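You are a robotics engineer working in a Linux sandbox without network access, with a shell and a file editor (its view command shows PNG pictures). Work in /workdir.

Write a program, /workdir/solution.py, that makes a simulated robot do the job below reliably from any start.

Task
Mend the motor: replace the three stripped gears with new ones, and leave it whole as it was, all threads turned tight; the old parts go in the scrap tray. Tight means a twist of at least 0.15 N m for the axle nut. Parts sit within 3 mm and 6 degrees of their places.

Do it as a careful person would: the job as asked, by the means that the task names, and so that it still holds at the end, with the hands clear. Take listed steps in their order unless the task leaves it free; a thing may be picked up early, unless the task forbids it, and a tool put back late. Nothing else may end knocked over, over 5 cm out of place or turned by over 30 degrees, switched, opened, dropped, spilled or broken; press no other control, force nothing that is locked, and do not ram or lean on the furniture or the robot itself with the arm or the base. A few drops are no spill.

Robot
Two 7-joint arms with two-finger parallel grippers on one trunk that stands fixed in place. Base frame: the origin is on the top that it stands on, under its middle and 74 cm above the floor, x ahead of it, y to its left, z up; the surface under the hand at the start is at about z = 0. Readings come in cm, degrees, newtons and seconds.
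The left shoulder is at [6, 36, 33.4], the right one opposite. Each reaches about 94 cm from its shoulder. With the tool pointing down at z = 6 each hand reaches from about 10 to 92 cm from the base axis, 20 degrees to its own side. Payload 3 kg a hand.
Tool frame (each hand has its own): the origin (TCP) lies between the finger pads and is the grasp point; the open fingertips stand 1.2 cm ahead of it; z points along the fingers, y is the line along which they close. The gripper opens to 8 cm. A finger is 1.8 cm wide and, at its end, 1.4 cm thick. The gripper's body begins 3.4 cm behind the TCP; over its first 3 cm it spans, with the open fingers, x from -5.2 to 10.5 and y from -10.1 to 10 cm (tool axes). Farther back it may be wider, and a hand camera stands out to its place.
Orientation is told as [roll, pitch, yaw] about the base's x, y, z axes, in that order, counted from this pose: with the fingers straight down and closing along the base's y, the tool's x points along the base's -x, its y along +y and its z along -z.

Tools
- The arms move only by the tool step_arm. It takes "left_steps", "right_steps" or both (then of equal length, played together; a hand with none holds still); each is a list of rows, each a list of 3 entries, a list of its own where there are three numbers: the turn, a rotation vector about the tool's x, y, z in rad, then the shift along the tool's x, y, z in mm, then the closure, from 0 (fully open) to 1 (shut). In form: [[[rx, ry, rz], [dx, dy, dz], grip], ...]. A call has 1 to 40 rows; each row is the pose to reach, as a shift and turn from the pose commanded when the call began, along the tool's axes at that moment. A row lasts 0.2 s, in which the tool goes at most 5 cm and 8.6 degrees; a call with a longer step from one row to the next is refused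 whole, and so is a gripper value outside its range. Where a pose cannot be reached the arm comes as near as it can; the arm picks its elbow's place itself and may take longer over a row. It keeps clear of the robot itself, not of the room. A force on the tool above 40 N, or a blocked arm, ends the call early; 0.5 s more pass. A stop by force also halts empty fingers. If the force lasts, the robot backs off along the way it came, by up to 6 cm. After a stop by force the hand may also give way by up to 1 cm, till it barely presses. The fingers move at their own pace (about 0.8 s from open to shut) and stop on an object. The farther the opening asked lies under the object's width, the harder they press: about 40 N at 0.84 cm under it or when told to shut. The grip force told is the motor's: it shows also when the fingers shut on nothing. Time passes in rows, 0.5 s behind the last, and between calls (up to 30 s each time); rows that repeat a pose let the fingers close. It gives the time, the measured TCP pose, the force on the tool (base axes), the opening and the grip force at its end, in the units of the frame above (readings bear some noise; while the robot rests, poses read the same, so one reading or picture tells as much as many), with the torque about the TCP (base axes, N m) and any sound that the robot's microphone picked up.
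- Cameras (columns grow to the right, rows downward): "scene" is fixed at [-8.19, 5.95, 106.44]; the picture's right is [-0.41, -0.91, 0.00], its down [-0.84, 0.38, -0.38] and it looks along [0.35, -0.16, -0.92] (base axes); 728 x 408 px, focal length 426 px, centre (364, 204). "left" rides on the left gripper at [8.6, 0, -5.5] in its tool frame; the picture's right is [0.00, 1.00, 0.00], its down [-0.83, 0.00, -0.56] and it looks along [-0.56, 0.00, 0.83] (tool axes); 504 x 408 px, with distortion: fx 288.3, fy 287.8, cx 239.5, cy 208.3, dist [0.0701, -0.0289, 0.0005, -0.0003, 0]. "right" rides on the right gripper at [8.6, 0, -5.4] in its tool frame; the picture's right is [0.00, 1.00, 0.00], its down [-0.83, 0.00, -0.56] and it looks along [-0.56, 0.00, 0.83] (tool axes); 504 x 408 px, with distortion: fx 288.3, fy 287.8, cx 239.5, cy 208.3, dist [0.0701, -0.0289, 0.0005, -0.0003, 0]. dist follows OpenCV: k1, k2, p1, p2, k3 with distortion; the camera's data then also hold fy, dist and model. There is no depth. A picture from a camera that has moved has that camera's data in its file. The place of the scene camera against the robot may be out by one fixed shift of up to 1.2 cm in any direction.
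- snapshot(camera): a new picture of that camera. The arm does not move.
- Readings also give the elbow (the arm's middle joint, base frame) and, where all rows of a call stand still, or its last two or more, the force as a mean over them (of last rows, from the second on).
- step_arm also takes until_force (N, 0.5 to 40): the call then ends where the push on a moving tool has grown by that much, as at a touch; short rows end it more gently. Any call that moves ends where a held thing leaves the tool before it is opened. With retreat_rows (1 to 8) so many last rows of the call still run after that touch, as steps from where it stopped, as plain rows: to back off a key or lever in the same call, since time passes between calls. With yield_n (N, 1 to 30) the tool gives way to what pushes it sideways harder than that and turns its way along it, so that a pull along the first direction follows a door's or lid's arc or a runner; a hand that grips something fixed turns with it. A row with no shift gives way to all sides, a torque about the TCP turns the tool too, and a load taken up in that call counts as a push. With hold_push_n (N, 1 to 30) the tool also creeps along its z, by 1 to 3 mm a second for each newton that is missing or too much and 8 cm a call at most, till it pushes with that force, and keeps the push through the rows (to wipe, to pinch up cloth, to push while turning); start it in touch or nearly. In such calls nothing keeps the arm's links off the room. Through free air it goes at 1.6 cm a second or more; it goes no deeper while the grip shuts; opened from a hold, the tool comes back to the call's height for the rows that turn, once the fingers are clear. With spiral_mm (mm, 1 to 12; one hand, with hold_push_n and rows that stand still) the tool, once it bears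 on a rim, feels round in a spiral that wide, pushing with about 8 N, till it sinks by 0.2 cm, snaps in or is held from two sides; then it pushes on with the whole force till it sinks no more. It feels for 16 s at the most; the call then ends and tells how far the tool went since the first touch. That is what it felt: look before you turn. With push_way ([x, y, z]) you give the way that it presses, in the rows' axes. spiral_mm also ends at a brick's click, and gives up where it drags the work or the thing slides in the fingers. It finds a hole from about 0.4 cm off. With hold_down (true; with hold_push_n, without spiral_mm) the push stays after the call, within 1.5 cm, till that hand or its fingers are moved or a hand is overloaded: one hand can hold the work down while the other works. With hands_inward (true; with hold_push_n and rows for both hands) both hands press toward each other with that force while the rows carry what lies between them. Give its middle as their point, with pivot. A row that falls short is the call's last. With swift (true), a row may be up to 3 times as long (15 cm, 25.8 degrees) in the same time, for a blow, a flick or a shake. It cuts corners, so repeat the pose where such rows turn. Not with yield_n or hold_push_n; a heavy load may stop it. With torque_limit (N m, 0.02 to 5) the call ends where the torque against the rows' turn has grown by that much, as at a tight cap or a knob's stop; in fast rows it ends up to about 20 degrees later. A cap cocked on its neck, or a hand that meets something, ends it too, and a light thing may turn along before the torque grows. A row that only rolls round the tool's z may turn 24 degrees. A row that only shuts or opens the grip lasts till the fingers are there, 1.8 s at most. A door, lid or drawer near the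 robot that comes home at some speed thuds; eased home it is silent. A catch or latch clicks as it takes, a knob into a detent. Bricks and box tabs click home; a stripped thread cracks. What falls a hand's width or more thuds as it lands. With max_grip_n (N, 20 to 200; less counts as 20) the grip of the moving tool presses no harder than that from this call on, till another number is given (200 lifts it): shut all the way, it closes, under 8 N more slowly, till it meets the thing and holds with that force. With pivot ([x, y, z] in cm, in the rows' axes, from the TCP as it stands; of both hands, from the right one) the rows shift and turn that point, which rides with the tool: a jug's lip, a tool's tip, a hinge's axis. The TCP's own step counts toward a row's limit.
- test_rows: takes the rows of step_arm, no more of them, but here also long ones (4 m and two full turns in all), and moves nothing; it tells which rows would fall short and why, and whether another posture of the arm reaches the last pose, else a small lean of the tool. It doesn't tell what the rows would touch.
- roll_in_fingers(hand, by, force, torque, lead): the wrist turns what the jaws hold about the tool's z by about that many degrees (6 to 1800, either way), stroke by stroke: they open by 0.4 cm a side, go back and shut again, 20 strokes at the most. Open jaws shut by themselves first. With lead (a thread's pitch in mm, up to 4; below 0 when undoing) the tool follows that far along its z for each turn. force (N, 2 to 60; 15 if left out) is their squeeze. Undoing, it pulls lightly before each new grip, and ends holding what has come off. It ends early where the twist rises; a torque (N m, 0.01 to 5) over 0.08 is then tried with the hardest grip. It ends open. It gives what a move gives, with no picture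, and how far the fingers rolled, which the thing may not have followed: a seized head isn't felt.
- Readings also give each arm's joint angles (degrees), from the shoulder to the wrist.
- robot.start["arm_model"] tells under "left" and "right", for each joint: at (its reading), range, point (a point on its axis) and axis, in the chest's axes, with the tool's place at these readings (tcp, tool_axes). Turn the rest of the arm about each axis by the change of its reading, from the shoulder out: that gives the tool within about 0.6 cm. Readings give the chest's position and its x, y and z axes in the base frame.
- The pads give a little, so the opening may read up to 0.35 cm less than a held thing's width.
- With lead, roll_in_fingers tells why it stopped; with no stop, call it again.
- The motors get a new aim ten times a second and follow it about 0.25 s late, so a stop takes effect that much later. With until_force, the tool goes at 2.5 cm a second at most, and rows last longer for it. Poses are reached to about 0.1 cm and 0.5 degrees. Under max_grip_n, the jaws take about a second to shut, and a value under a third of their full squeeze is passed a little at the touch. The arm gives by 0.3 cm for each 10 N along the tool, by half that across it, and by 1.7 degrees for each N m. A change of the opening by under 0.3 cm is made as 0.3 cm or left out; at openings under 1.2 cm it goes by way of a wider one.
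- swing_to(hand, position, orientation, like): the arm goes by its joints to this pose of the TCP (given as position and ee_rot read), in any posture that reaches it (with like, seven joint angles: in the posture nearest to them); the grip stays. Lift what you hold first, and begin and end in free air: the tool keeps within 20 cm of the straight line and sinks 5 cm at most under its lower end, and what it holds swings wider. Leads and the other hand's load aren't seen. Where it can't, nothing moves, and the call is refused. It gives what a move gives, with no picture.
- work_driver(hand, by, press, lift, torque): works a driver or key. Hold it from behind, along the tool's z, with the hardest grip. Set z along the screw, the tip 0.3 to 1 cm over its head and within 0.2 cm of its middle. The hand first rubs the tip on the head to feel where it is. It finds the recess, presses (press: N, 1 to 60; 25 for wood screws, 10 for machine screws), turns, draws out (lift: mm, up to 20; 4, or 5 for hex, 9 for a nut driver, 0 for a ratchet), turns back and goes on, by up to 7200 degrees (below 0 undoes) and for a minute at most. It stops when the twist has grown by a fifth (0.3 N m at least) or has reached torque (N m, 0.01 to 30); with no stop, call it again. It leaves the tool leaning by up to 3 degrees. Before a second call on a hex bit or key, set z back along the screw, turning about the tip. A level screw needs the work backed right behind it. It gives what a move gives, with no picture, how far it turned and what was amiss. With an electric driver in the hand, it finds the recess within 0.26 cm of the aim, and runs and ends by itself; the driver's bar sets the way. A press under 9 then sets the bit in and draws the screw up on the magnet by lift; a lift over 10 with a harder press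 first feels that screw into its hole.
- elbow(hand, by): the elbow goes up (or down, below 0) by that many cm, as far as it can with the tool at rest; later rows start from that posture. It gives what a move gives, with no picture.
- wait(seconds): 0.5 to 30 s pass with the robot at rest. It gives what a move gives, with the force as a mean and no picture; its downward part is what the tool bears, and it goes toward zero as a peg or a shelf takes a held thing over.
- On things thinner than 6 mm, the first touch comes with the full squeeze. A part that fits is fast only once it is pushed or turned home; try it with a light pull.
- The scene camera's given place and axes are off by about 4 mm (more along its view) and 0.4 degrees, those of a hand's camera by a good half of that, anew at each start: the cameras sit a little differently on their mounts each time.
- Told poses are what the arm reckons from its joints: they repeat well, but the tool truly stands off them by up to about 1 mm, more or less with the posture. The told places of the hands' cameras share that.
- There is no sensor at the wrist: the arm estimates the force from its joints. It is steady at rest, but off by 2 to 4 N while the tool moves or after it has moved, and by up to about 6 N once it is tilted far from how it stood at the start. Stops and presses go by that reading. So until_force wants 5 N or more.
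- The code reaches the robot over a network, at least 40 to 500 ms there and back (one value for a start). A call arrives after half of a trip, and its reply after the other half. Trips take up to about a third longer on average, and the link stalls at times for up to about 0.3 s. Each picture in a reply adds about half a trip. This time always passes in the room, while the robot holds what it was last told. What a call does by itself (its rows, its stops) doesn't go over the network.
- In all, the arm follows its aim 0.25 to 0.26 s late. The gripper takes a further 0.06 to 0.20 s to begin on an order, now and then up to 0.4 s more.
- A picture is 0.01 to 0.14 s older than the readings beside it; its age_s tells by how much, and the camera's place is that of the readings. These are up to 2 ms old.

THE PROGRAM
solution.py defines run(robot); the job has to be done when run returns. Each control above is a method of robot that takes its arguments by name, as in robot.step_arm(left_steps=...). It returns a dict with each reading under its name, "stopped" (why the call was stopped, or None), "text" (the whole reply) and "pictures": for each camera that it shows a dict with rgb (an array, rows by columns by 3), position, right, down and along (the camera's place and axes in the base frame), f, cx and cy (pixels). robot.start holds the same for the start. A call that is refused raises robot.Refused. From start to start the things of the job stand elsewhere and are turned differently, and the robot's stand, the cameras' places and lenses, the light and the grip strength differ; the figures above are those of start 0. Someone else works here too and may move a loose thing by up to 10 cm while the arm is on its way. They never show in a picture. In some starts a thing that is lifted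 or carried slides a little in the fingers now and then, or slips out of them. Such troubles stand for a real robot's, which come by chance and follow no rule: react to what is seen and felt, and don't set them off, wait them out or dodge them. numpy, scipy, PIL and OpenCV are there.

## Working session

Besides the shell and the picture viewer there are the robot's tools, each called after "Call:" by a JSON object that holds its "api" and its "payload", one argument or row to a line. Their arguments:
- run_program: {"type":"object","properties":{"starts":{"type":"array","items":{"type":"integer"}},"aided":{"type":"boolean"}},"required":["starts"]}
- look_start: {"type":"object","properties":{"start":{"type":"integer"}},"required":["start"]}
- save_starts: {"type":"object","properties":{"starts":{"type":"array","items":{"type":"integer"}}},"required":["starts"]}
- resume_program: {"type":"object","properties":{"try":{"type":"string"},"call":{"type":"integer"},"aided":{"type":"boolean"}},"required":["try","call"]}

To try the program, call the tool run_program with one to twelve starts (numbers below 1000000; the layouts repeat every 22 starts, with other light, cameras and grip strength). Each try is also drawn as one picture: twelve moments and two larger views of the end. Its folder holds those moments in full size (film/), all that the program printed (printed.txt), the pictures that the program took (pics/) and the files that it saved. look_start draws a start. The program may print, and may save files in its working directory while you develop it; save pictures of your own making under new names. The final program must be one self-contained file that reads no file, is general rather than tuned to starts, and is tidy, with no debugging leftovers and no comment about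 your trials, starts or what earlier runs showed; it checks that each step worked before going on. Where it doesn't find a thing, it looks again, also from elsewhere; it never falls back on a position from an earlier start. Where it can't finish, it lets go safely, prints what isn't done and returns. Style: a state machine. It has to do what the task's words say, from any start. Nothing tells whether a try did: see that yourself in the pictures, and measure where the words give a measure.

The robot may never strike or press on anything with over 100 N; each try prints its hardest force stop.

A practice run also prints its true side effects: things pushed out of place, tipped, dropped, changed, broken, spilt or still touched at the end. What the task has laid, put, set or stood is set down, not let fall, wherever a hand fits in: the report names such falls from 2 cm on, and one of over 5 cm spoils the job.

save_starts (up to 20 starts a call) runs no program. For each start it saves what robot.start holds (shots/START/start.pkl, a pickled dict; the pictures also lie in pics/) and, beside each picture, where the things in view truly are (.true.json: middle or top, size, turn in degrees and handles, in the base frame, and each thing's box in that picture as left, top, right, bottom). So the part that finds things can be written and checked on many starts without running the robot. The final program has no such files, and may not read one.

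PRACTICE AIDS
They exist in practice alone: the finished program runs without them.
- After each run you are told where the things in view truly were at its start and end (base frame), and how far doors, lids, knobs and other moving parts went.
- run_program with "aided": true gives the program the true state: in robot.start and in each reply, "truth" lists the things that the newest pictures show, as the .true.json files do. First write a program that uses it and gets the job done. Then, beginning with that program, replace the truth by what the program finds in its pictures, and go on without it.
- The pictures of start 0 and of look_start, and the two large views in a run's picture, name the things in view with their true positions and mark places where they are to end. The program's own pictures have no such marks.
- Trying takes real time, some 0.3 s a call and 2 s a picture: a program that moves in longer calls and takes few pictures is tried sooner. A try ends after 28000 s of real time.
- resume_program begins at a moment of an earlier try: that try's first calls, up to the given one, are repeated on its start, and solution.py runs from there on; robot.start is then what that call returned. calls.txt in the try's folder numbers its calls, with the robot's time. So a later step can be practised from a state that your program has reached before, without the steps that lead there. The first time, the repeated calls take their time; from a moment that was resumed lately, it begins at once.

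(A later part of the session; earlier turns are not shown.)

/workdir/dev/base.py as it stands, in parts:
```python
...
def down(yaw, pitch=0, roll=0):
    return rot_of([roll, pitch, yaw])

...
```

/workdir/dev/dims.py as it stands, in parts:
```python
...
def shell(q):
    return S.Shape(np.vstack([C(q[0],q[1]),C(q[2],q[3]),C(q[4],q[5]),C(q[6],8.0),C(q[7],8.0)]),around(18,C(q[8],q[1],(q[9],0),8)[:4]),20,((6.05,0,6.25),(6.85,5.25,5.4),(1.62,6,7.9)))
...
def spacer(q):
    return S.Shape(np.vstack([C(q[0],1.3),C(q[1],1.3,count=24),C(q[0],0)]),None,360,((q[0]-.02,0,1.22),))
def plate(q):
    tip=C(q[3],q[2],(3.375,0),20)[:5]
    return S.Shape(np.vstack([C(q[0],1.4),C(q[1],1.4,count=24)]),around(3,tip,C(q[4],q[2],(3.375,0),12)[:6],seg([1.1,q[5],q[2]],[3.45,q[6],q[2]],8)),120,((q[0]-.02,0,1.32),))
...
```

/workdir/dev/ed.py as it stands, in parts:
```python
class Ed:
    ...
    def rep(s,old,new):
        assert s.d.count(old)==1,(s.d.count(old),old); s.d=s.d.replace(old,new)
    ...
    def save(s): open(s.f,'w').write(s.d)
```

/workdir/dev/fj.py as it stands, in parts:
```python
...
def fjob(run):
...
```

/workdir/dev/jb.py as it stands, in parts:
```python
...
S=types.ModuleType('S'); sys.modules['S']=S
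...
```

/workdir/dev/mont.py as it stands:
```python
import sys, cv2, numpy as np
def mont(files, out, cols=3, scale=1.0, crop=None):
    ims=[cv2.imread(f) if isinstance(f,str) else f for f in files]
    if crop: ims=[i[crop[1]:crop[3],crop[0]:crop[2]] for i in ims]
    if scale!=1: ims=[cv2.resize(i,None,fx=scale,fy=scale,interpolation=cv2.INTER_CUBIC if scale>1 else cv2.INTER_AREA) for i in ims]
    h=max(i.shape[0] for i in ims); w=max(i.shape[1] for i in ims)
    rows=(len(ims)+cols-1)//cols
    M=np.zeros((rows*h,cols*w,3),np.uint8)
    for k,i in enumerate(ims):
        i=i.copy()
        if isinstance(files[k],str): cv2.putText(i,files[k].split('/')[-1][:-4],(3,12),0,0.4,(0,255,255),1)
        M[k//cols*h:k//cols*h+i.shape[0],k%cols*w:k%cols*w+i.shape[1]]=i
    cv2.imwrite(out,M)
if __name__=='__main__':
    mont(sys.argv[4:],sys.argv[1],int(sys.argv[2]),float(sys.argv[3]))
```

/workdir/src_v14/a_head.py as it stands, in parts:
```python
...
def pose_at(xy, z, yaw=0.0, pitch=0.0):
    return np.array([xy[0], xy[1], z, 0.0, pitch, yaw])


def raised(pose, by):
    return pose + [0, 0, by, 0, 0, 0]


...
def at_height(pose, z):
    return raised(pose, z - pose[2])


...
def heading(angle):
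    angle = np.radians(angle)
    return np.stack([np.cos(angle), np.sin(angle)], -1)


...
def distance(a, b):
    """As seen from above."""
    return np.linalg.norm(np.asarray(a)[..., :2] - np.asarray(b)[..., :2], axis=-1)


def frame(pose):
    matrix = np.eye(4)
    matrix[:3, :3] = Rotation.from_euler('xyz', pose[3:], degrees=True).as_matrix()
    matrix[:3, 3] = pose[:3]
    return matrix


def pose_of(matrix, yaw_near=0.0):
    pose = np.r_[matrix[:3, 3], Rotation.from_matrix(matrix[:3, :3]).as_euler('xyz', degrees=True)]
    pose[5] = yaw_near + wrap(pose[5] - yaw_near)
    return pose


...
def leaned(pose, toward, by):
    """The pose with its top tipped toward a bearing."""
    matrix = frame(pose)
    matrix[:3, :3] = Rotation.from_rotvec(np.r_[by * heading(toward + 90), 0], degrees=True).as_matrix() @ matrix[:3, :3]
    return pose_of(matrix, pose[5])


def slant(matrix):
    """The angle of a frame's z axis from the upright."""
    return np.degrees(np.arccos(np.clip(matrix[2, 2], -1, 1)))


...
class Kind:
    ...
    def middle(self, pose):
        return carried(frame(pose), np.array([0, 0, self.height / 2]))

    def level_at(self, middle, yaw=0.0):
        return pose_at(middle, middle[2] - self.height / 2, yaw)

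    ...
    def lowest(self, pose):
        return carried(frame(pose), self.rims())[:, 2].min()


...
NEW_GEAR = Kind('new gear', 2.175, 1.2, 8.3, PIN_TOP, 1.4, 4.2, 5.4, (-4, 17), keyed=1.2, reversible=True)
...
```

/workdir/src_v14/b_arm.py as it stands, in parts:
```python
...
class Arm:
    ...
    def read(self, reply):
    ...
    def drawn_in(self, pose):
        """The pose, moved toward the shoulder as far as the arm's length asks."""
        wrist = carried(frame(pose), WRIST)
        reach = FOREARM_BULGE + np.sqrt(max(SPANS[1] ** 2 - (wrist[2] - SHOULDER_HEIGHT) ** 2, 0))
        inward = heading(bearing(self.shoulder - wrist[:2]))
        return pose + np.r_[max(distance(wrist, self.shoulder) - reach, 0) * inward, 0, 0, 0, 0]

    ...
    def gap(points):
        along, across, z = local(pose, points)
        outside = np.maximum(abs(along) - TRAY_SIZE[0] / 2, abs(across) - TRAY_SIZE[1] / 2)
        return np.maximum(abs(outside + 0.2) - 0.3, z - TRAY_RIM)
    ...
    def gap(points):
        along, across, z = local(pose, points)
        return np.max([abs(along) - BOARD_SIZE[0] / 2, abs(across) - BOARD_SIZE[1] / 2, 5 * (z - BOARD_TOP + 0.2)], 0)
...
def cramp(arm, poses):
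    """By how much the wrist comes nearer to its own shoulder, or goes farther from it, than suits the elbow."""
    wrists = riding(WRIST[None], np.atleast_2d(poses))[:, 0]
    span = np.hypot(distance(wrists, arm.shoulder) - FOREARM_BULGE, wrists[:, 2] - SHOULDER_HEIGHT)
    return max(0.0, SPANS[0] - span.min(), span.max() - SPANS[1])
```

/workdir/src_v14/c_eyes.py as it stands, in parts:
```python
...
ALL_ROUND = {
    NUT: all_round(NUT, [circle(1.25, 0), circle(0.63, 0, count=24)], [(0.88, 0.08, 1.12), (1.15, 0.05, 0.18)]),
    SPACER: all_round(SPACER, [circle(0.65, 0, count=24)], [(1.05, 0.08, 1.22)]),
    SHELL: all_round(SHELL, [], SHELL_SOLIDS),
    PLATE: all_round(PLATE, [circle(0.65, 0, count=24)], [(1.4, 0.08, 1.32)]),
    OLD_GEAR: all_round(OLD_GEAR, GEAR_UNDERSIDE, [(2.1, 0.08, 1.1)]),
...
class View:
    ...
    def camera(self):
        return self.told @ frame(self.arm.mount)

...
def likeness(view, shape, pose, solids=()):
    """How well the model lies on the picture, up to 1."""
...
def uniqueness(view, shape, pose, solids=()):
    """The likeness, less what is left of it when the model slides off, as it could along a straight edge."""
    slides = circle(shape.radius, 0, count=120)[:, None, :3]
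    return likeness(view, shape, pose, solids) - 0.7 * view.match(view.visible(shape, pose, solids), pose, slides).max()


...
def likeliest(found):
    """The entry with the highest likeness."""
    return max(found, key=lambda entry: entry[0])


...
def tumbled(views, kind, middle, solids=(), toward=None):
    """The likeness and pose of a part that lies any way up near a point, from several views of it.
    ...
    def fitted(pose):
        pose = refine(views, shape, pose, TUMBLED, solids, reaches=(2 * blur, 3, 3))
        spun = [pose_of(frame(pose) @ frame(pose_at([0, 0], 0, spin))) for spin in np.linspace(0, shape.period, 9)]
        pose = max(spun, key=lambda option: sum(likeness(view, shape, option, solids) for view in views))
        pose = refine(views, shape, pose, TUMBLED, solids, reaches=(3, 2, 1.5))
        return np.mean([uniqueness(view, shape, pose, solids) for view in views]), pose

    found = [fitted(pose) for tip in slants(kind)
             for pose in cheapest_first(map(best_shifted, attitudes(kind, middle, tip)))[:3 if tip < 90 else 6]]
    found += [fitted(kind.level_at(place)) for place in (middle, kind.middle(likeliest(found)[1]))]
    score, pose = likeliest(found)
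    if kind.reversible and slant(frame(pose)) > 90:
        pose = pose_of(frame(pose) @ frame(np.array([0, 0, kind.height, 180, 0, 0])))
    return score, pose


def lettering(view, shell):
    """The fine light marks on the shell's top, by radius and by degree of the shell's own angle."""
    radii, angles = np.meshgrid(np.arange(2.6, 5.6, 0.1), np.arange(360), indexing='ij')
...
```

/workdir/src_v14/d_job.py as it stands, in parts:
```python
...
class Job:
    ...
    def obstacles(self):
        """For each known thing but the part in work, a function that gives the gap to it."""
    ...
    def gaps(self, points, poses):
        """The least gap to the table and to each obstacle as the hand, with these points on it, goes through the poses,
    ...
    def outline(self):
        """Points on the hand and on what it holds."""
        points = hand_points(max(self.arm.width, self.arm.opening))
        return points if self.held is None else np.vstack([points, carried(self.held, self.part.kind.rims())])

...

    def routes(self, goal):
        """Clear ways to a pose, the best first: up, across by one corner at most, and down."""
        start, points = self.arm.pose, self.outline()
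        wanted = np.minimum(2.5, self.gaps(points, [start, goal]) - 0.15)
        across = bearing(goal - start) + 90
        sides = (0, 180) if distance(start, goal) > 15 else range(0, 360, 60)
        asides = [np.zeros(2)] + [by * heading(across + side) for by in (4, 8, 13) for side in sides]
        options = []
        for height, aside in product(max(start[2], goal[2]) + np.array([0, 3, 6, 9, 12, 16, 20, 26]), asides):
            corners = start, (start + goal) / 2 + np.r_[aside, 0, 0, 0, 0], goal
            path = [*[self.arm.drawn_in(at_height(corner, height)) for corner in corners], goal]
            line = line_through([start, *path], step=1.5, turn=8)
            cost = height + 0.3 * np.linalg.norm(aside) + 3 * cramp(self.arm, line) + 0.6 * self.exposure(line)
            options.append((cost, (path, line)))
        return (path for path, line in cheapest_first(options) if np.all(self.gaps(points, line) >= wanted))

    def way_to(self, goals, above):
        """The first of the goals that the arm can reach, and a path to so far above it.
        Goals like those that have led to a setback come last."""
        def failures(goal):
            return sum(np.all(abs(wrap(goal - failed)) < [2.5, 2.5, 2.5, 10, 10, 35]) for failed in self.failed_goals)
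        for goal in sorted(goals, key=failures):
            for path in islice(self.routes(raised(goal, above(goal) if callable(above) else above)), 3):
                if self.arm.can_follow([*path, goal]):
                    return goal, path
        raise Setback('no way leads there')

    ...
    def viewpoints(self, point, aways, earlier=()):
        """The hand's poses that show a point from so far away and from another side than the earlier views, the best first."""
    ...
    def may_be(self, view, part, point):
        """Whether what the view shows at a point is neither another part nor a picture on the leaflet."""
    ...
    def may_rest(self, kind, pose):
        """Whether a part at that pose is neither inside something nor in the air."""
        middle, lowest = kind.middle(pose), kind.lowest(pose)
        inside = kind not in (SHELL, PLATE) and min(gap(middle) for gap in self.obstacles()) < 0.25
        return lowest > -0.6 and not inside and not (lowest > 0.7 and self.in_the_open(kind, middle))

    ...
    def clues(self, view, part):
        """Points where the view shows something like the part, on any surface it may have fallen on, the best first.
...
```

View /workdir/v/m.png

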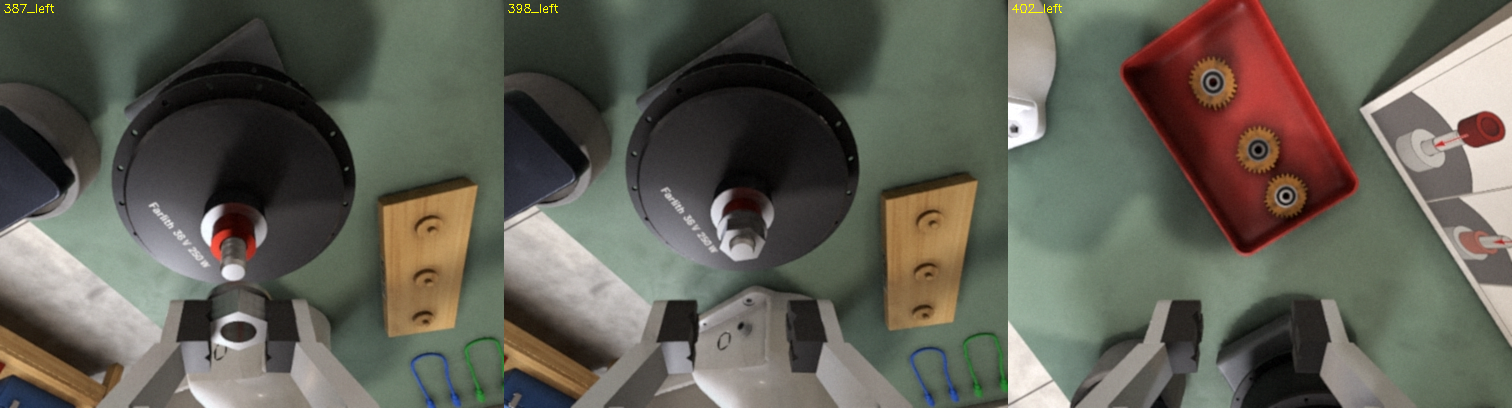

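```bash
cd /workdir && python3 dev/mont.py v/m.png 3 1.0 runs/055_start469/pics/{270,279,285,290,294,298,303}_left.png;  sed -n 235,339p runs/055_start469/calls.txt | cut -c1-100 | tr '\n' ';'; cat dev/fj.py
```

```text
235 548.8 s step_arm;236 548.9 s snapshot;237 550.9 s step_arm;238 553.1 s step_arm;239 553.3 s test_rows;240 554.8 s step_arm;241 556.5 s step_arm;242 557.5 s step_arm;243 557.6 s snapshot;244 559.3 s elbow;245 559.6 s test_rows;246 564.0 s step_arm;247 565.5 s step_arm;248 566.9 s elbow;249 567.1 s test_rows;250 568.3 s step_arm;251 569.2 s step_arm;252 569.4 s snapshot;253 573.6 s elbow;254 573.8 s test_rows;255 575.0 s step_arm;256 576.3 s step_arm;257 576.4 s snapshot;258 578.1 s elbow;259 578.3 s test_rows;260 581.2 s step_arm;261 582.0 s step_arm;262 582.1 s snapshot;263 589.1 s test_rows;264 591.9 s step_arm;265 592.8 s step_arm;266 592.9 s snapshot;267 593.7 s test_rows;268 597.5 s step_arm;269 598.3 s step_arm;270 598.4 s snapshot;271 605.4 s test_rows;272 607.1 s step_arm;273 608.0 s step_arm;274 608.1 s snapshot;275 609.6 s elbow;276 625.1 s elbow;277 629.8 s elbow;278 641.1 s elbow;279 646.1 s elbow;280 653.1 s elbow;281 657.5 s elbow;282 663.3 s elbow;283 668.2 s elbow;284 674.8 s elbow;285 680.9 s elbow;286 686.8 s elbow;287 694.3 s elbow;288 700.6 s elbow;289 707.5 s elbow;290 716.3 s elbow;291 723.9 s elbow;292 730.6 s elbow;293 738.9 s elbow;294 745.2 s elbow;295 750.3 s elbow;296 755.1 s elbow;297 760.9 s elbow;298 766.2 s elbow;299 771.0 s elbow;300 776.0 s elbow;301 781.8 s elbow;302 788.1 s elbow;303 793.3 s elbow;304 799.6 s elbow;305 806.9 s elbow;306 814.5 s elbow;307 823.5 s elbow;308 828.4 s elbow;309 832.5 s elbow;310 843.4 s elbow;311 848.6 s elbow;312 854.3 s elbow;313 858.8 s elbow;314 863.8 s elbow;315 868.6 s elbow;316 873.7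 s elbow;317 878.5 s elbow;318 884.2 s elbow;319 889.9 s elbow;320 895.3 s elbow;321 902.5 s elbow;322 909.3 s elbow;323 915.8 s elbow;324 922.0 s elbow;325 929.6 s elbow;326 933.4 s elbow;327 937.9 s elbow;328 942.0 s elbow;329 947.0 s elbow;330 951.8 s elbow;331 956.7 s elbow;332 961.6 s elbow;333 966.9 s elbow;334 972.4 s elbow;335 977.2 s elbow;336 982.8 s elbow;337 988.3 s elbow;338 994.2 s elbow;339 1000.5 s step_arm;"""offline Job from the pictures of a final-build run"""
import sys, json; sys.path.insert(0,'/workdir/dev')
from jb import *
def fpic(run,n,cam='left'):
    p=json.load(open(f'/workdir/runs/{run}/pics/{n:03d}_{cam}.json')); p['rgb']=cv2.imread(f'/workdir/runs/{run}/pics/{n:03d}_{cam}.png')[...,::-1].copy(); return p
def cam(p):
    M=np.eye(4); M[:3,:3]=np.transpose([p[k] for k in ('right','down','along')]); U,_,V=np.linalg.svd(M[:3,:3]); M[:3,:3]=U@V; M[:3,3]=p['position']; return M
def fjob(run):
    st=pickle.load(open(f"/workdir/shots/{run.split(chr(116))[-1]}/start.pkl","rb")); r=R(); r.start=st; j=S.Job(r)
    rel=np.linalg.inv(cam(st['pictures']['left']))@S.frame(j.arm.pose)
    def v(n,width=8.0):
        p=fpic(run,n); h=S.pose_of(cam(p)@rel); p['tcp'],p['ee'],p['width']=h[:3],h[3:],width; return view(j,p)
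    ns=sorted(int(f.split('/')[-1][:3]) for f in glob.glob(f'/workdir/runs/{run}/pics/*_left.png'))[1:]
    vs=[v(n) for n in ns[:7]]
    j.axle=S.locate(vs[0],S.CLOSED_MOTOR,S.pose_at([24,0],5),30)[0][1][:2]
    wide,front,beside=vs[1:4]; close=vs[4:7]
    home=S.calibrate(close,S.CLOSED_MOTOR,S.pose_at(j.axle,5.0)); home=S.refine([*close,wide],S.CLOSED_MOTOR,home,S.LYING,with_mount=True)
    j.axle=home[:2]; j.bench=S.Bench([wide,front,beside])
    j.leaflet=S.locate(front,S.LEAFLET,S.pose_at(j.axle+[20,0],0),14,turn=27)[0][1]
    j.tray=S.locate(wide,S.TRAY,S.pose_at(j.axle+[8,0],0),36)[0][1]
    g=[pose for _,pose in S.locate(wide,S.SHAPES[S.NEW_GEAR],S.pose_at(j.axle+[8,0],S.PEG_SEAT),40)][:3]; j.pegs=[x[:2] for x in g]
    for part in (j.nut,j.spacer,j.shell): part.home=part.pose=S.at_height(home,part.kind.seat)
    return j,v,ns
if __name__=='__main__':
    j,v,ns=fjob('045_start408'); print(j.axle,j.arm.mount,ns[-5:])
    w=v(393,3.3); print('table',S.locate(w,S.SHAPES[S.NUT],S.pose_at(S.pose_of(w.hand),0),12), S.pose_of(w.hand))
    held=S.frame(np.array([0,0,-1.55,0,0,0.]))
    for n in (400,405):
        w=v(n,1.83); guess=S.pose_of(w.hand@held)
        for sunk in (0,.35,.7):
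            print(n,sunk,[(round(s,2),S.pose_of(np.linalg.inv(w.hand)@S.frame(p))) for s,p in S.locate(w,S.SHAPES[S.NUT],S.raised(guess,-sunk),0.6,spread=S.HELD)])
        seen=S.in_fingers(w,S.NUT,guess)
        if seen is None: print('tumbled',end=' '); sc,seen=S.tumbled([w],S.NUT,S.NUT.middle(guess)); print(sc)
        held=np.linalg.inv(w.hand)@S.frame(seen); print(n,S.pose_of(w.hand),S.pose_of(held))
```

View /workdir/v/m.png

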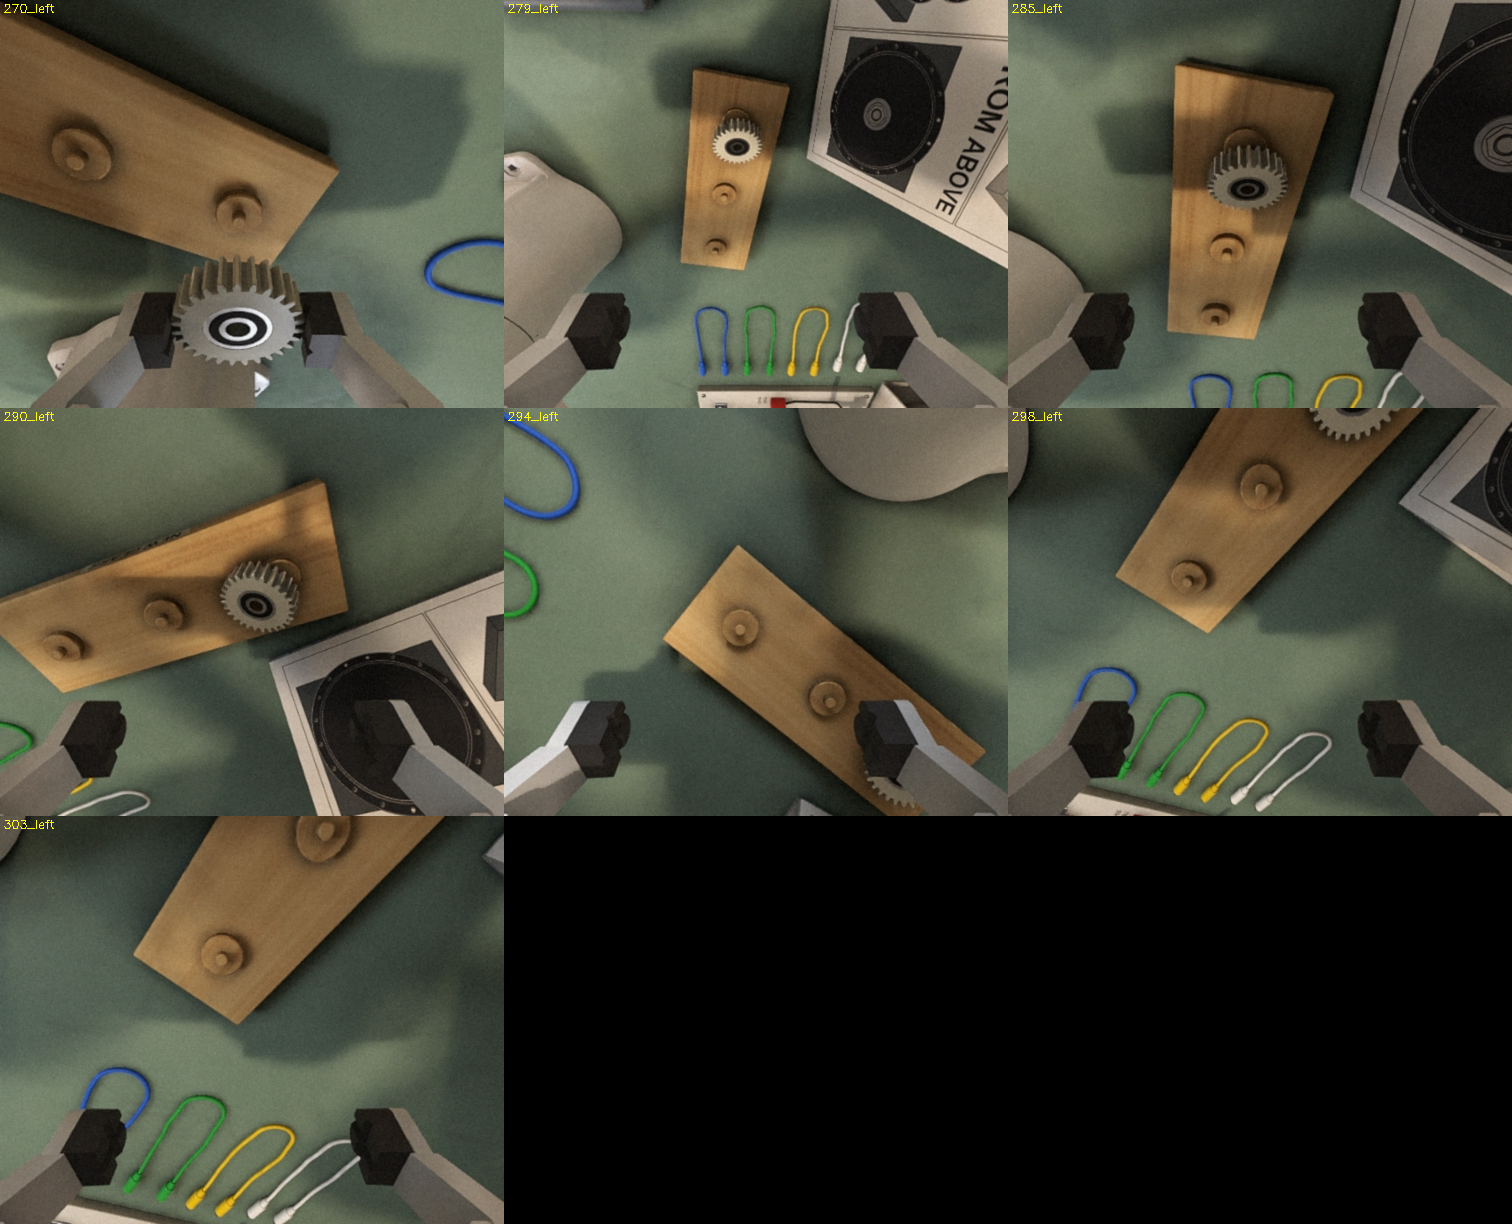

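```bash
cd /workdir && cat dev/jb.py; ls shots | tr '\n' ' '; ls -d shots/469; sed -n 268,310p src/c_eyes.py
```

```text
"""offline Job with the scene of a run"""
import sys, types, pickle, glob, re, time, numpy as np, cv2
sys.path.insert(0,'/workdir/dev')
from data import *; from mont import mont
S=types.ModuleType('S'); sys.modules['S']=S
exec(compile('\n\n'.join(open('/workdir/src/'+f).read() for f in ('a_head.py','b_arm.py','c_eyes.py','d_job.py')),'S','exec'),S.__dict__)
np.set_printoptions(precision=2,suppress=True,linewidth=200)
class R:
    start=pickle.load(open('/workdir/shots/0/start.pkl','rb')); Refused=KeyError
    def snapshot(s,camera): return {'pictures':{camera:s.p}}
def view(job,p):
    job.robot.p=p; a=job.arm; a.pose=np.r_[p['tcp'],p['ee']]; a.width=p['width']; v=S.View(a); v.p=p; return v
def job(run):
    j=S.Job(R()); line=[l for l in open(f'/workdir/runs/{run}/log.txt') if 'SURVEY' in l][-1]
    home,mount,tray,leaf,spot=[np.array(x.split(),float) for x in re.findall(r'\[([^]]*)\]',line)]
    fs=sorted(glob.glob(f'/workdir/runs/{run}/s*_survey_*.pkl'))[-7:-1]; ps=[load(f) for f in fs]
    j.arm=j.arms[ps[0]['cam']]; j.arm.mount=mount; j.arm.camera_place=np.mean([S.carried(np.linalg.inv(S.frame(np.r_[p['tcp'],p['ee']])),np.array(p['position'])) for p in ps],0); j.axle=home[:2]; j.tray=tray; j.leaflet=leaf; j.shell_spot=spot; j.surveyed=True
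    vs=[view(j,p) for p in ps]; j.bench=S.Bench(vs[:3]); j.lettering=sum(S.lettering(v,home) for v in vs[3:])
    for part in (j.nut,j.spacer,j.shell): part.home=part.pose=S.at_height(home,part.kind.seat)
    g=[pose for _,pose in S.locate(vs[0],S.SHAPES[S.NEW_GEAR],S.pose_at(j.axle+[8,0],S.PEG_SEAT),40)][:3]
    j.pegs=[x[:2] for x in g]
    return j
def opened(j):
    for part in (j.nut,j.spacer,j.shell,j.plate): part.in_motor=False; part.pose=None
    j.shell.pose=S.pose_at(j.shell_spot,0)
    for k in range(3):
        out=180+120*k; j.old[k].home=j.new[k].home=S.pose_at(j.axle+S.PIN_CIRCLE*S.heading(out),8.3,out)
0 1 10 11 12 13 14 15 16 17 18 19 2 20 21 22 23 24 25 26 27 28 29 3 30 31 32 33 34 35 36 37 38 39 4 408 410 423 427 428 431 450 5 6 7 8 9                                for unit in np.eye(12)[:len(spread)]]) * spread
        change, away = np.zeros(len(spread)), (values[:len(spread)] - expected) / spread
        for _ in range(5):
            weights = clarity / (1 + ((offsets - slopes @ change) / (0.3 * reach)) ** 2)
            change = np.linalg.solve(slopes.T * weights @ slopes + np.eye(len(spread)), slopes.T * weights @ offsets - away)
        values[:len(spread)] += change * spread
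    arm.mount = values[6:]
    return values[:6]


def level_shifts(reach, step):
    steps = step * np.arange(-(reach // step), reach // step + 1)
    return np.stack(np.meshgrid(steps, steps, [0]), -1).reshape(-1, 1, 3)


def likeness(view, shape, pose, solids=()):
    """How well the model lies on the picture, up to 1."""
    edges = view.visible(shape, pose, solids)
    face = carried(frame(pose), shape.face)
    face = face[view.shows(face, solids)]
    if not len(edges) or not len(face):
        return 0.0
    return view.match(edges, pose) * view.tint(shape, face) * min(1.0, 2 * len(edges) / len(shape.edges))


def uniqueness(view, shape, pose, solids=()):
    """The likeness, less what is left of it when the model slides off, as it could along a straight edge."""
    slides = circle(shape.radius, 0, count=120)[:, None, :3]
    return likeness(view, shape, pose, solids) - 0.7 * view.match(view.visible(shape, pose, solids), pose, slides).max()


def candidates(view, shape, guess, reach, turn, blur):
    """Poses at the guess's height where the shape's colour and blurred edges are, the best first."""
    face = carried(frame(guess), shape.face)
    shifts = level_shifts(reach, blur / view.scale(guess))
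    shifts = shifts[view.coloured(shape.colour, face + shifts).mean(1) > 0.45]
    shifts = shifts[view.shows(face.mean(0) + shifts[:, 0]) | (distance(shifts[:, 0], [0, 0]) < 1)]
    if not len(shifts):
        return []
    edges = shape.edges[np.linspace(0, len(shape.edges) - 1, 48).astype(int)]
    turn = min(turn, shape.period / 2)
    poses = [turned(guess, by) for by in np.arange(-turn, turn + 0.1, 4.5)]
    scores = np.array([view.match(edges, pose, shifts, blur)ls: cannot access 'shots/469': No such file or directory
```

Call:
{"api": "save_starts", "payload": {
  "starts": [469,472]
}}

```text
shots/469: start.pkl, pics/000_scene.true.json, pics/000_right.true.json, pics/000_left.true.json
shots/472: start.pkl, pics/000_scene.true.json, pics/000_right.true.json, pics/000_left.true.json
```

```bash
cd /workdir/dev && cat > t80.py <<'E'
from fj import *
j,v,ns=fjob('055_start469')
print(j.axle,j.leaflet,j.pegs,j.arm.mount)
opened_=None
for p in (j.nut,j.spacer,j.shell,j.plate): p.in_motor=False
j.shell.pose=S.pose_at([42.1,26],0); j.plate.pose=S.pose_at([53.7,35.3],0); j.spacer.pose=S.pose_at([52.1,48],0); j.nut.pose=S.pose_at([24.1,1.8],0)
for k in range(3):
    out=180+120*k; j.old[k].home=j.new[k].home=S.pose_at(j.axle+S.PIN_CIRCLE*S.heading(out),8.3,out); j.old[k].in_motor=False; j.old[k].pose=S.pose_at([18,15],.4)
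for k in (0,1): j.new[k].pose=j.new[k].home; j.new[k].in_motor=True
g=j.new[2]; g.fallen=True; g.pose=S.pose_at([27,-24],12); j.moves=[(g,j.fit)]
w=v(279); print(S.pose_of(w.hand)); cl=j.clues(w,g); print(cl)
vs=[v(285),v(290)]
print([S.pose_of(x.hand) for x in vs])
for pt in cl[:1]:
    sc,pose=S.tumbled(vs,S.NEW_GEAR,pt,[j.axle_solid],toward=w.camera[:3,3]); print(sc,pose,S.NEW_GEAR.middle(pose),S.slant(S.frame(pose)),S.NEW_GEAR.lowest(pose),j.may_rest(S.NEW_GEAR,pose),[j.may_be(x,g,S.NEW_GEAR.middle(pose)) for x in vs])
    print([gap(S.NEW_GEAR.middle(pose)) for gap in j.obstacles()])
    for x in vs: print(S.likeness(x,S.ALL_ROUND[S.NEW_GEAR],pose),S.uniqueness(x,S.ALL_ROUND[S.NEW_GEAR],pose))
for n in (294,298,303): print(n,S.pose_of(v(n).hand))
pts=j.outline(); print(j.gaps(pts,j.arm.pose), j.arm.pose)
E
python3 t80.py
```

```text
[15.12 -7.97] [34.44 -5.59  0.    0.01 -0.06 -0.47] [array([ 25.98, -30.14]), array([ 24.7 , -37.52]), array([ 27.16, -22.65])] [ 0.06  0.02  0.08 -0.08  0.14 -0.18]
[ 27.64 -23.01  21.96   0.02  -0.03 -89.83]
[array([ 27.09, -25.49,   0.6 ]), array([ 28.25, -24.83,   2.1 ]), array([ 22.52, -38.61,   2.1 ]), array([ 28.16, -27.96,   2.1 ]), array([ 26.87, -39.7 ,   2.1 ]), array([ 27.07, -33.4 ,   2.1 ]), array([ 23.07, -34.26,   2.1 ]), array([ 26.87, -34.8 ,   2.1 ])]
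[array([ 27.12, -24.82,  11.68,   0.1 ,  -0.04, -89.84]), array([ 26.56, -25.2 ,  11.76,  -0.16,   0.11, -30.06])]
0.4047335136743022 [ 27.28 -23.98   2.5   23.49   4.1  -18.75] [ 27.24 -24.22   3.05] 23.82377608225597 1.637266443829509 True [np.True_, np.True_]
[np.float64(28.981351579965178), np.float64(34.20408976435131), np.float64(53.25553058701531), np.float64(54.05553058701531), np.float64(13.689838038823497), np.float64(14.489838038823496), np.float64(45.75844386120373), np.float64(8.75416301118802), np.float64(7.628789502790598), np.float64(23.99103348535155), np.float64(13.273365314530785), np.float64(18.573365314530786), np.float64(24.957947094178536), np.float64(25.107947094178535), np.float64(75.27750150612674), np.float64(75.27750150612674), np.float64(45.37097394412629), np.float64(51.27097394412629), np.float64(60.83491970061111), np.float64(64.03491970061111), np.float64(38.118106657682205), np.float64(39.1931066576822), np.float64(38.118106657682205), np.float64(39.1931066576822), np.float64(38.118106657682205), np.float64(39.1931066576822), np.float64(20.27949700949543), np.float64(21.35449700949543), np.float64(14.751091288363174), np.float64(15.826091288363175)]
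0.4792944495028914 0.4000837361985659
0.4987706448404544 0.4093832911500386
294 [ 25.7  -36.64  12.03  -0.4   24.68  29.68]
298 [ 27.62 -34.91  14.72  -0.26   0.02 -59.84]
303 [ 26.4  -39.08  12.66   0.1   -0.03 -60.37]
[14.45 29.54 34.08 56.47 57.27  2.05  2.39 36.74 50.77  8.09 28.67 15.36 20.66 29.38 29.53 80.98 80.98 50.99 56.89 65.97 69.17 41.95 43.03 41.95 43.03 41.95 43.03 21.62 22.69 16.86 17.94 18.19] [ 26.4  -39.08  12.66   0.1   -0.03 -60.37]
```

```bash
cd /workdir/dev && cat > t81.py <<'E'
exec(open('t80.py').read().split('w=v(279)')[0])
v(303); a=j.arm; a.opening=8; pts=j.outline()
for z in (12.66,16,20,24,28,32,40):
    p=a.drawn_in(S.at_height(a.pose,z)); print(z,p,j.gaps(pts,p).min(), S.cramp(a,p))
vs=[v(285),v(290)]; w=v(279)
for pt in ([27.1,-25.3,2.1],[27.1,-25.3,1.1],[27.1,-25.5,2.1],[27.3,-25.1,2.1],[26.9,-25.3,2.1],[27.1,-25.3,0.6]):
    sc,pose=S.tumbled(vs,S.NEW_GEAR,np.array(pt),[j.axle_solid],toward=w.camera[:3,3]); print(pt,round(sc,2),S.NEW_GEAR.middle(pose),S.slant(S.frame(pose)))
E
python3 t81.py
```

```text
[15.12 -7.97] [34.44 -5.59  0.    0.01 -0.06 -0.47] [array([ 25.98, -30.14]), array([ 24.7 , -37.52]), array([ 27.16, -22.65])] [ 0.06  0.02  0.08 -0.08  0.14 -0.18]
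12.66 [ 26.27 -38.6   12.66   0.1   -0.03 -60.37] 2.037074900769145 0.0
16 [ 26.25 -38.52  16.     0.1   -0.03 -60.37] 1.982115133534002 1.4210854715202004e-14
20 [ 26.17 -38.22  20.     0.1   -0.03 -60.37] 1.770218946226338 1.4210854715202004e-14
24 [ 26.02 -37.69  24.     0.1   -0.03 -60.37] 1.4072824135328386 1.4210854715202004e-14
28 [ 25.82 -36.93  28.     0.1   -0.03 -60.37] 0.9109538339214804 0.0
32 [ 25.54 -35.92  32.     0.1   -0.03 -60.37] 0.3141708045151219 0.0
40 [ 24.78 -33.12  40.     0.1   -0.03 -60.37] -0.8869052303263896 0.0
[27.1, -25.3, 2.1] 0.27 [ 27.21 -24.26   3.02] 11.496181094354377
[27.1, -25.3, 1.1] 0.6 [ 27.19 -24.22   3.07] 23.099669931890713
[27.1, -25.5, 2.1] 0.28 [ 27.23 -24.46   3.06] 8.300454482501634
[27.3, -25.1, 2.1] 0.27 [ 27.46 -24.32   2.84] 24.921751546199488
[26.9, -25.3, 2.1] 0.3 [ 27.01 -24.31   3.01] 24.81564655740053
[27.1, -25.3, 0.6] 0.48 [ 27.22 -24.23   3.06] 23.329441587993514
```

```bash
cd /workdir && grep -c EXAMINE runs/*/log.txt | grep -v ':0' | tr '\n' ' '; nproc; cat dev/data.py; grep -l tumbled dev/t*.py; cat dev/tr.py
```

```text
runs/025_start145/log.txt:1 runs/026_start147/log.txt:46 runs/026_start148/log.txt:13 runs/026_start149/log.txt:7 runs/026_start150/log.txt:3 runs/027_start157/log.txt:9 runs/027_start158/log.txt:1 runs/027_start159/log.txt:2 runs/027_start160/log.txt:1 runs/027_start161/log.txt:1 runs/027_start163/log.txt:1 runs/028_start171/log.txt:21 runs/028_start179/log.txt:1 runs/028_start184/log.txt:1 runs/031_start191/log.txt:3 runs/031_start192/log.txt:2 runs/031_start193/log.txt:1 runs/031_start195/log.txt:2 runs/031_start208/log.txt:2 runs/032_start190/log.txt:7 runs/032_start191/log.txt:7 runs/032_start192/log.txt:27 runs/032_start193/log.txt:45 runs/032_start194/log.txt:10 runs/032_start195/log.txt:51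 runs/032_start196/log.txt:6 runs/032_start197/log.txt:15 runs/032_start198/log.txt:4 runs/032_start208/log.txt:2 runs/033_start190/log.txt:1 runs/033_start191/log.txt:2 runs/033_start195/log.txt:5 runs/033_start201/log.txt:1 runs/033_start210/log.txt:1 runs/034_start157/log.txt:4 runs/034_start190/log.txt:2 runs/035_start220/log.txt:4 runs/035_start221/log.txt:2 runs/035_start222/log.txt:6 runs/035_start223/log.txt:1 runs/035_start224/log.txt:44 runs/035_start225/log.txt:4 runs/035_start226/log.txt:5 runs/035_start227/log.txt:6 runs/035_start228/log.txt:48 runs/035_start229/log.txt:3 runs/035_start230/log.txt:3 runs/035_start231/log.txt:85 runs/036_start243/log.txt:23 runs/036_start244/log.txt:1 runs/036_start247/log.txt:1 runs/036_start250/log.txt:1 runs/036_start251/log.txt:5 runs/037_start244/log.txt:61 runs/037_start253/log.txt:1 runs/037_start254/log.txt:2 runs/037_start255/log.txt:1 runs/037_start262/log.txt:1 runs/038_start264/log.txt:2 runs/038_start265/log.txt:1 runs/038_start267/log.txt:3 runs/040_start275/log.txt:19 runs/040_start277/log.txt:1 runs/040_start279/log.txt:2 runs/040_start281/log.txt:1 runs/040_start282/log.txt:1 runs/040_start283/log.txt:3 runs/040_start295/log.txt:1 runs/041_start281/log.txt:2 runs/041_start290/log.txt:4 runs/042_start290/log.txt:3 runs/043_start302/log.txt:2 runs/043_start310/log.txt:1 runs/044_start315/log.txt:8 runs/044_start319/log.txt:1 runs/044_start320/log.txt:91 runs/051_start423/log.txt:2 runs/051_start427/log.txt:1 runs/051_start431/log.txt:1 runs/052_start423/log.txt:27 runs/053_start423/log.txt:6 runs/054_start423/log.txt:1 2
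import pickle, cv2, numpy as np, glob
def load(f):
    f=f[:-4] if f.endswith(('.png','.pkl')) else f
    p=pickle.load(open(f+'.pkl','rb')); p['rgb']=cv2.imread(f+'.png')[...,::-1].copy(); p['file']=f; return p
def pic(run,k): return load(glob.glob(f'/workdir/runs/{run}/s{k:03d}_*.pkl')[0])
def proj(p,P):
    Q=np.asarray(P,float)-np.array(p['position']); d=Q@np.array(p['along']); x=Q@np.array(p['right'])/d; y=Q@np.array(p['down'])/d
    k1,k2,p1,p2,k3=p['dist']; r=x*x+y*y; g=1+k1*r+k2*r*r
    return np.stack([p['cx']+p['f']*(x*g+2*p1*x*y+p2*(r+2*x*x)),p['cy']+p['fy']*(y*g+p1*(r+2*y*y)+2*p2*x*y)],-1)
def crop(p,P,half,out=660,gamma=0.7):
    u,v=proj(p,P); s=out/(2*half)
    M=np.array([[s,0,out/2-s*u],[0,s,out/2-s*v]])
    im=cv2.warpAffine(p['rgb'][...,::-1].copy(),M,(out,out),flags=cv2.INTER_CUBIC)
    return (255*(im/255.)**gamma).astype('u1'),M
def thing(p,name,near=None):
    c=[t for t in p['truth'] if t['name']==name]
    if near is not None: c.sort(key=lambda t:np.linalg.norm(np.array(t['centre'])-near))
    return c[0] if c else None
dev/t12.py
dev/t18.py
dev/t19.py
dev/t20.py
dev/t25.py
dev/t40.py
dev/t42.py
dev/t50.py
dev/t74.py
dev/t80.py
dev/t81.py
dev/t9.py
import sys,glob,pickle
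d=sys.argv[1]; names=sys.argv[2:]
for f in sorted(glob.glob(d+'/s*.pkl')):
    p=pickle.load(open(f,'rb'))
    print(f.split('/')[-1][:-4], [ (t['name'][:6],[round(x,2) for x in t.get('centre',t.get('top'))],round(t.get('yaw',0),1),round(t.get('tilt',0),1)) for t in (p['truth'] or []) if any(n in t['name'] for n in names)])
```

```bash
cd /workdir && python3 - <<'E'
import sys; sys.path.insert(0,'dev')
from ed import Ed
e=Ed('c_eyes.py')
e.rep('''    found += [fitted(kind.level_at(place)) for place in (middle, kind.middle(likeliest(found)[1]))]
    score, pose = likeliest(found)
''','''    found += [fitted(kind.level_at(place)) for place in (middle, kind.middle(likeliest(found)[1]))]
    print('  . FIRST', likeliest(found))  # dev
    for by in (12, 6):
        score, pose = likeliest(found)
        if 0.5 < score / shape.enough < 1.5:
            rocked = [leaned(pose, way, by) for way in range(0, 360, 60)]
            found += [fitted(option + np.r_[kind.middle(pose) - kind.middle(option), 0, 0, 0]) for option in rocked]
    score, pose = likeliest(found)
''')
e.save()
e=Ed('d_job.py')
e.rep('''    def routes(self, goal):
        """Clear ways to a pose, the best first: up, across by one corner at most, and down."""
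''','''    def routes(self, goal, aslant):
        """Clear ways to a pose, the best first: up (straight, or aslant out of a tight place), across by one corner at most, and down."""
''')
e.rep("sides = (0, 180) if distance(start, goal) > 15 else range(0, 360, 60)","sides = range(0, 360, 60) if aslant or distance(start, goal) <= 15 else (0, 180)")
e.rep('''            corners = start, (start + goal) / 2 + np.r_[aside, 0, 0, 0, 0], goal
''','''            shift = np.r_[aside, 0, 0, 0, 0]
            corners = start + aslant * shift, (start + goal) / 2 + shift, goal
''')
e.rep('''        for goal in sorted(goals, key=failures):
            for path in islice(self.routes(raised(goal, above(goal) if callable(above) else above)), 3):
''','''        for aslant, goal in product((False, True), sorted(goals, key=failures)):
            for path in islice(self.routes(raised(goal, above(goal) if callable(above) else above), aslant), 3):
''')
e.save()
E
cd dev; cat >> t81.py <<'E'
v(303); a.pose[5]=-60
for spot in ([30,-26,0],[10,-8,0],[56,10,0],[27,-24,2]):
    goals=j.viewpoints(np.array(spot,float),(22,30,38))[:10]
    for asl in (False,True):
        t=time.time(); r=[list(S.islice(j.routes(g,asl),1)) for g in goals]; print(spot,asl,sum(map(len,r)),round(time.time()-t,1), next((x[0][0] for x in r if x),None))
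E
python3 t81.py
```

```text
[15.12 -7.97] [34.44 -5.59  0.    0.01 -0.06 -0.47] [array([ 25.98, -30.14]), array([ 24.7 , -37.52]), array([ 27.16, -22.65])] [ 0.06  0.02  0.08 -0.08  0.14 -0.18]
12.66 [ 26.27 -38.6   12.66   0.1   -0.03 -60.37] 2.037074900769145 0.0
16 [ 26.25 -38.52  16.     0.1   -0.03 -60.37] 1.982115133534002 1.4210854715202004e-14
20 [ 26.17 -38.22  20.     0.1   -0.03 -60.37] 1.770218946226338 1.4210854715202004e-14
24 [ 26.02 -37.69  24.     0.1   -0.03 -60.37] 1.4072824135328386 1.4210854715202004e-14
28 [ 25.82 -36.93  28.     0.1   -0.03 -60.37] 0.9109538339214804 0.0
32 [ 25.54 -35.92  32.     0.1   -0.03 -60.37] 0.3141708045151219 0.0
40 [ 24.78 -33.12  40.     0.1   -0.03 -60.37] -0.8869052303263896 0.0
  . FIRST (np.float64(0.2740367308308671), array([ 27.23, -24.15,   2.43,  10.98,  -3.41,   7.43]))
[27.1, -25.3, 2.1] 0.61 [ 27.19 -24.22   3.07] 22.978227875653033
  . FIRST (np.float64(0.5958562693125053), array([ 27.18, -23.99,   2.51,  19.34,  12.89, -29.47]))
[27.1, -25.3, 1.1] 0.6 [ 27.19 -24.22   3.07] 23.099669931890713
  . FIRST (np.float64(0.2834616825489733), array([ 27.24, -24.38,   2.46,   7.88,  -2.63,  12.29]))
[27.1, -25.5, 2.1] 0.61 [ 27.19 -24.22   3.07] 23.061712792169207
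  . FIRST (np.float64(0.2697541411743595), array([ 27.54, -24.09,   2.3 ,  24.73,   3.21, -27.59]))
[27.3, -25.1, 2.1] 0.5 [ 27.27 -24.27   2.92] 21.691848796008824
  . FIRST (np.float64(0.29762902613072095), array([ 27.03, -24.06,   2.46,  23.67,  -7.67,  12.83]))
[26.9, -25.3, 2.1] 0.61 [ 27.19 -24.22   3.07] 23.069902507727225
  . FIRST (np.float64(0.4764685939791311), array([ 27.24, -23.99,   2.51,  20.87,  10.67, -30.24]))
[27.1, -25.3, 0.6] 0.48 [ 27.22 -24.23   3.06] 23.329441587993514
[30, -26, 0] False 0 9.6 None
[30, -26, 0] True 10 1.3 [ 29.18 -36.2   22.     0.1   -0.03 -60.  ]
[10, -8, 0] False 0 4.1 None
[10, -8, 0] True 10 1.5 [ 33.5  -35.4   22.     0.1   -0.03 -60.  ]
[56, 10, 0] False 0 5.3 None
[56, 10, 0] True 10 2.1 [ 29.32 -35.37  30.     0.1   -0.03 -60.  ]
[27, -24, 2] False 0 5.6 None
[27, -24, 2] True 10 0.9 [ 28.48 -35.67  24.     0.1   -0.03 -60.  ]
```

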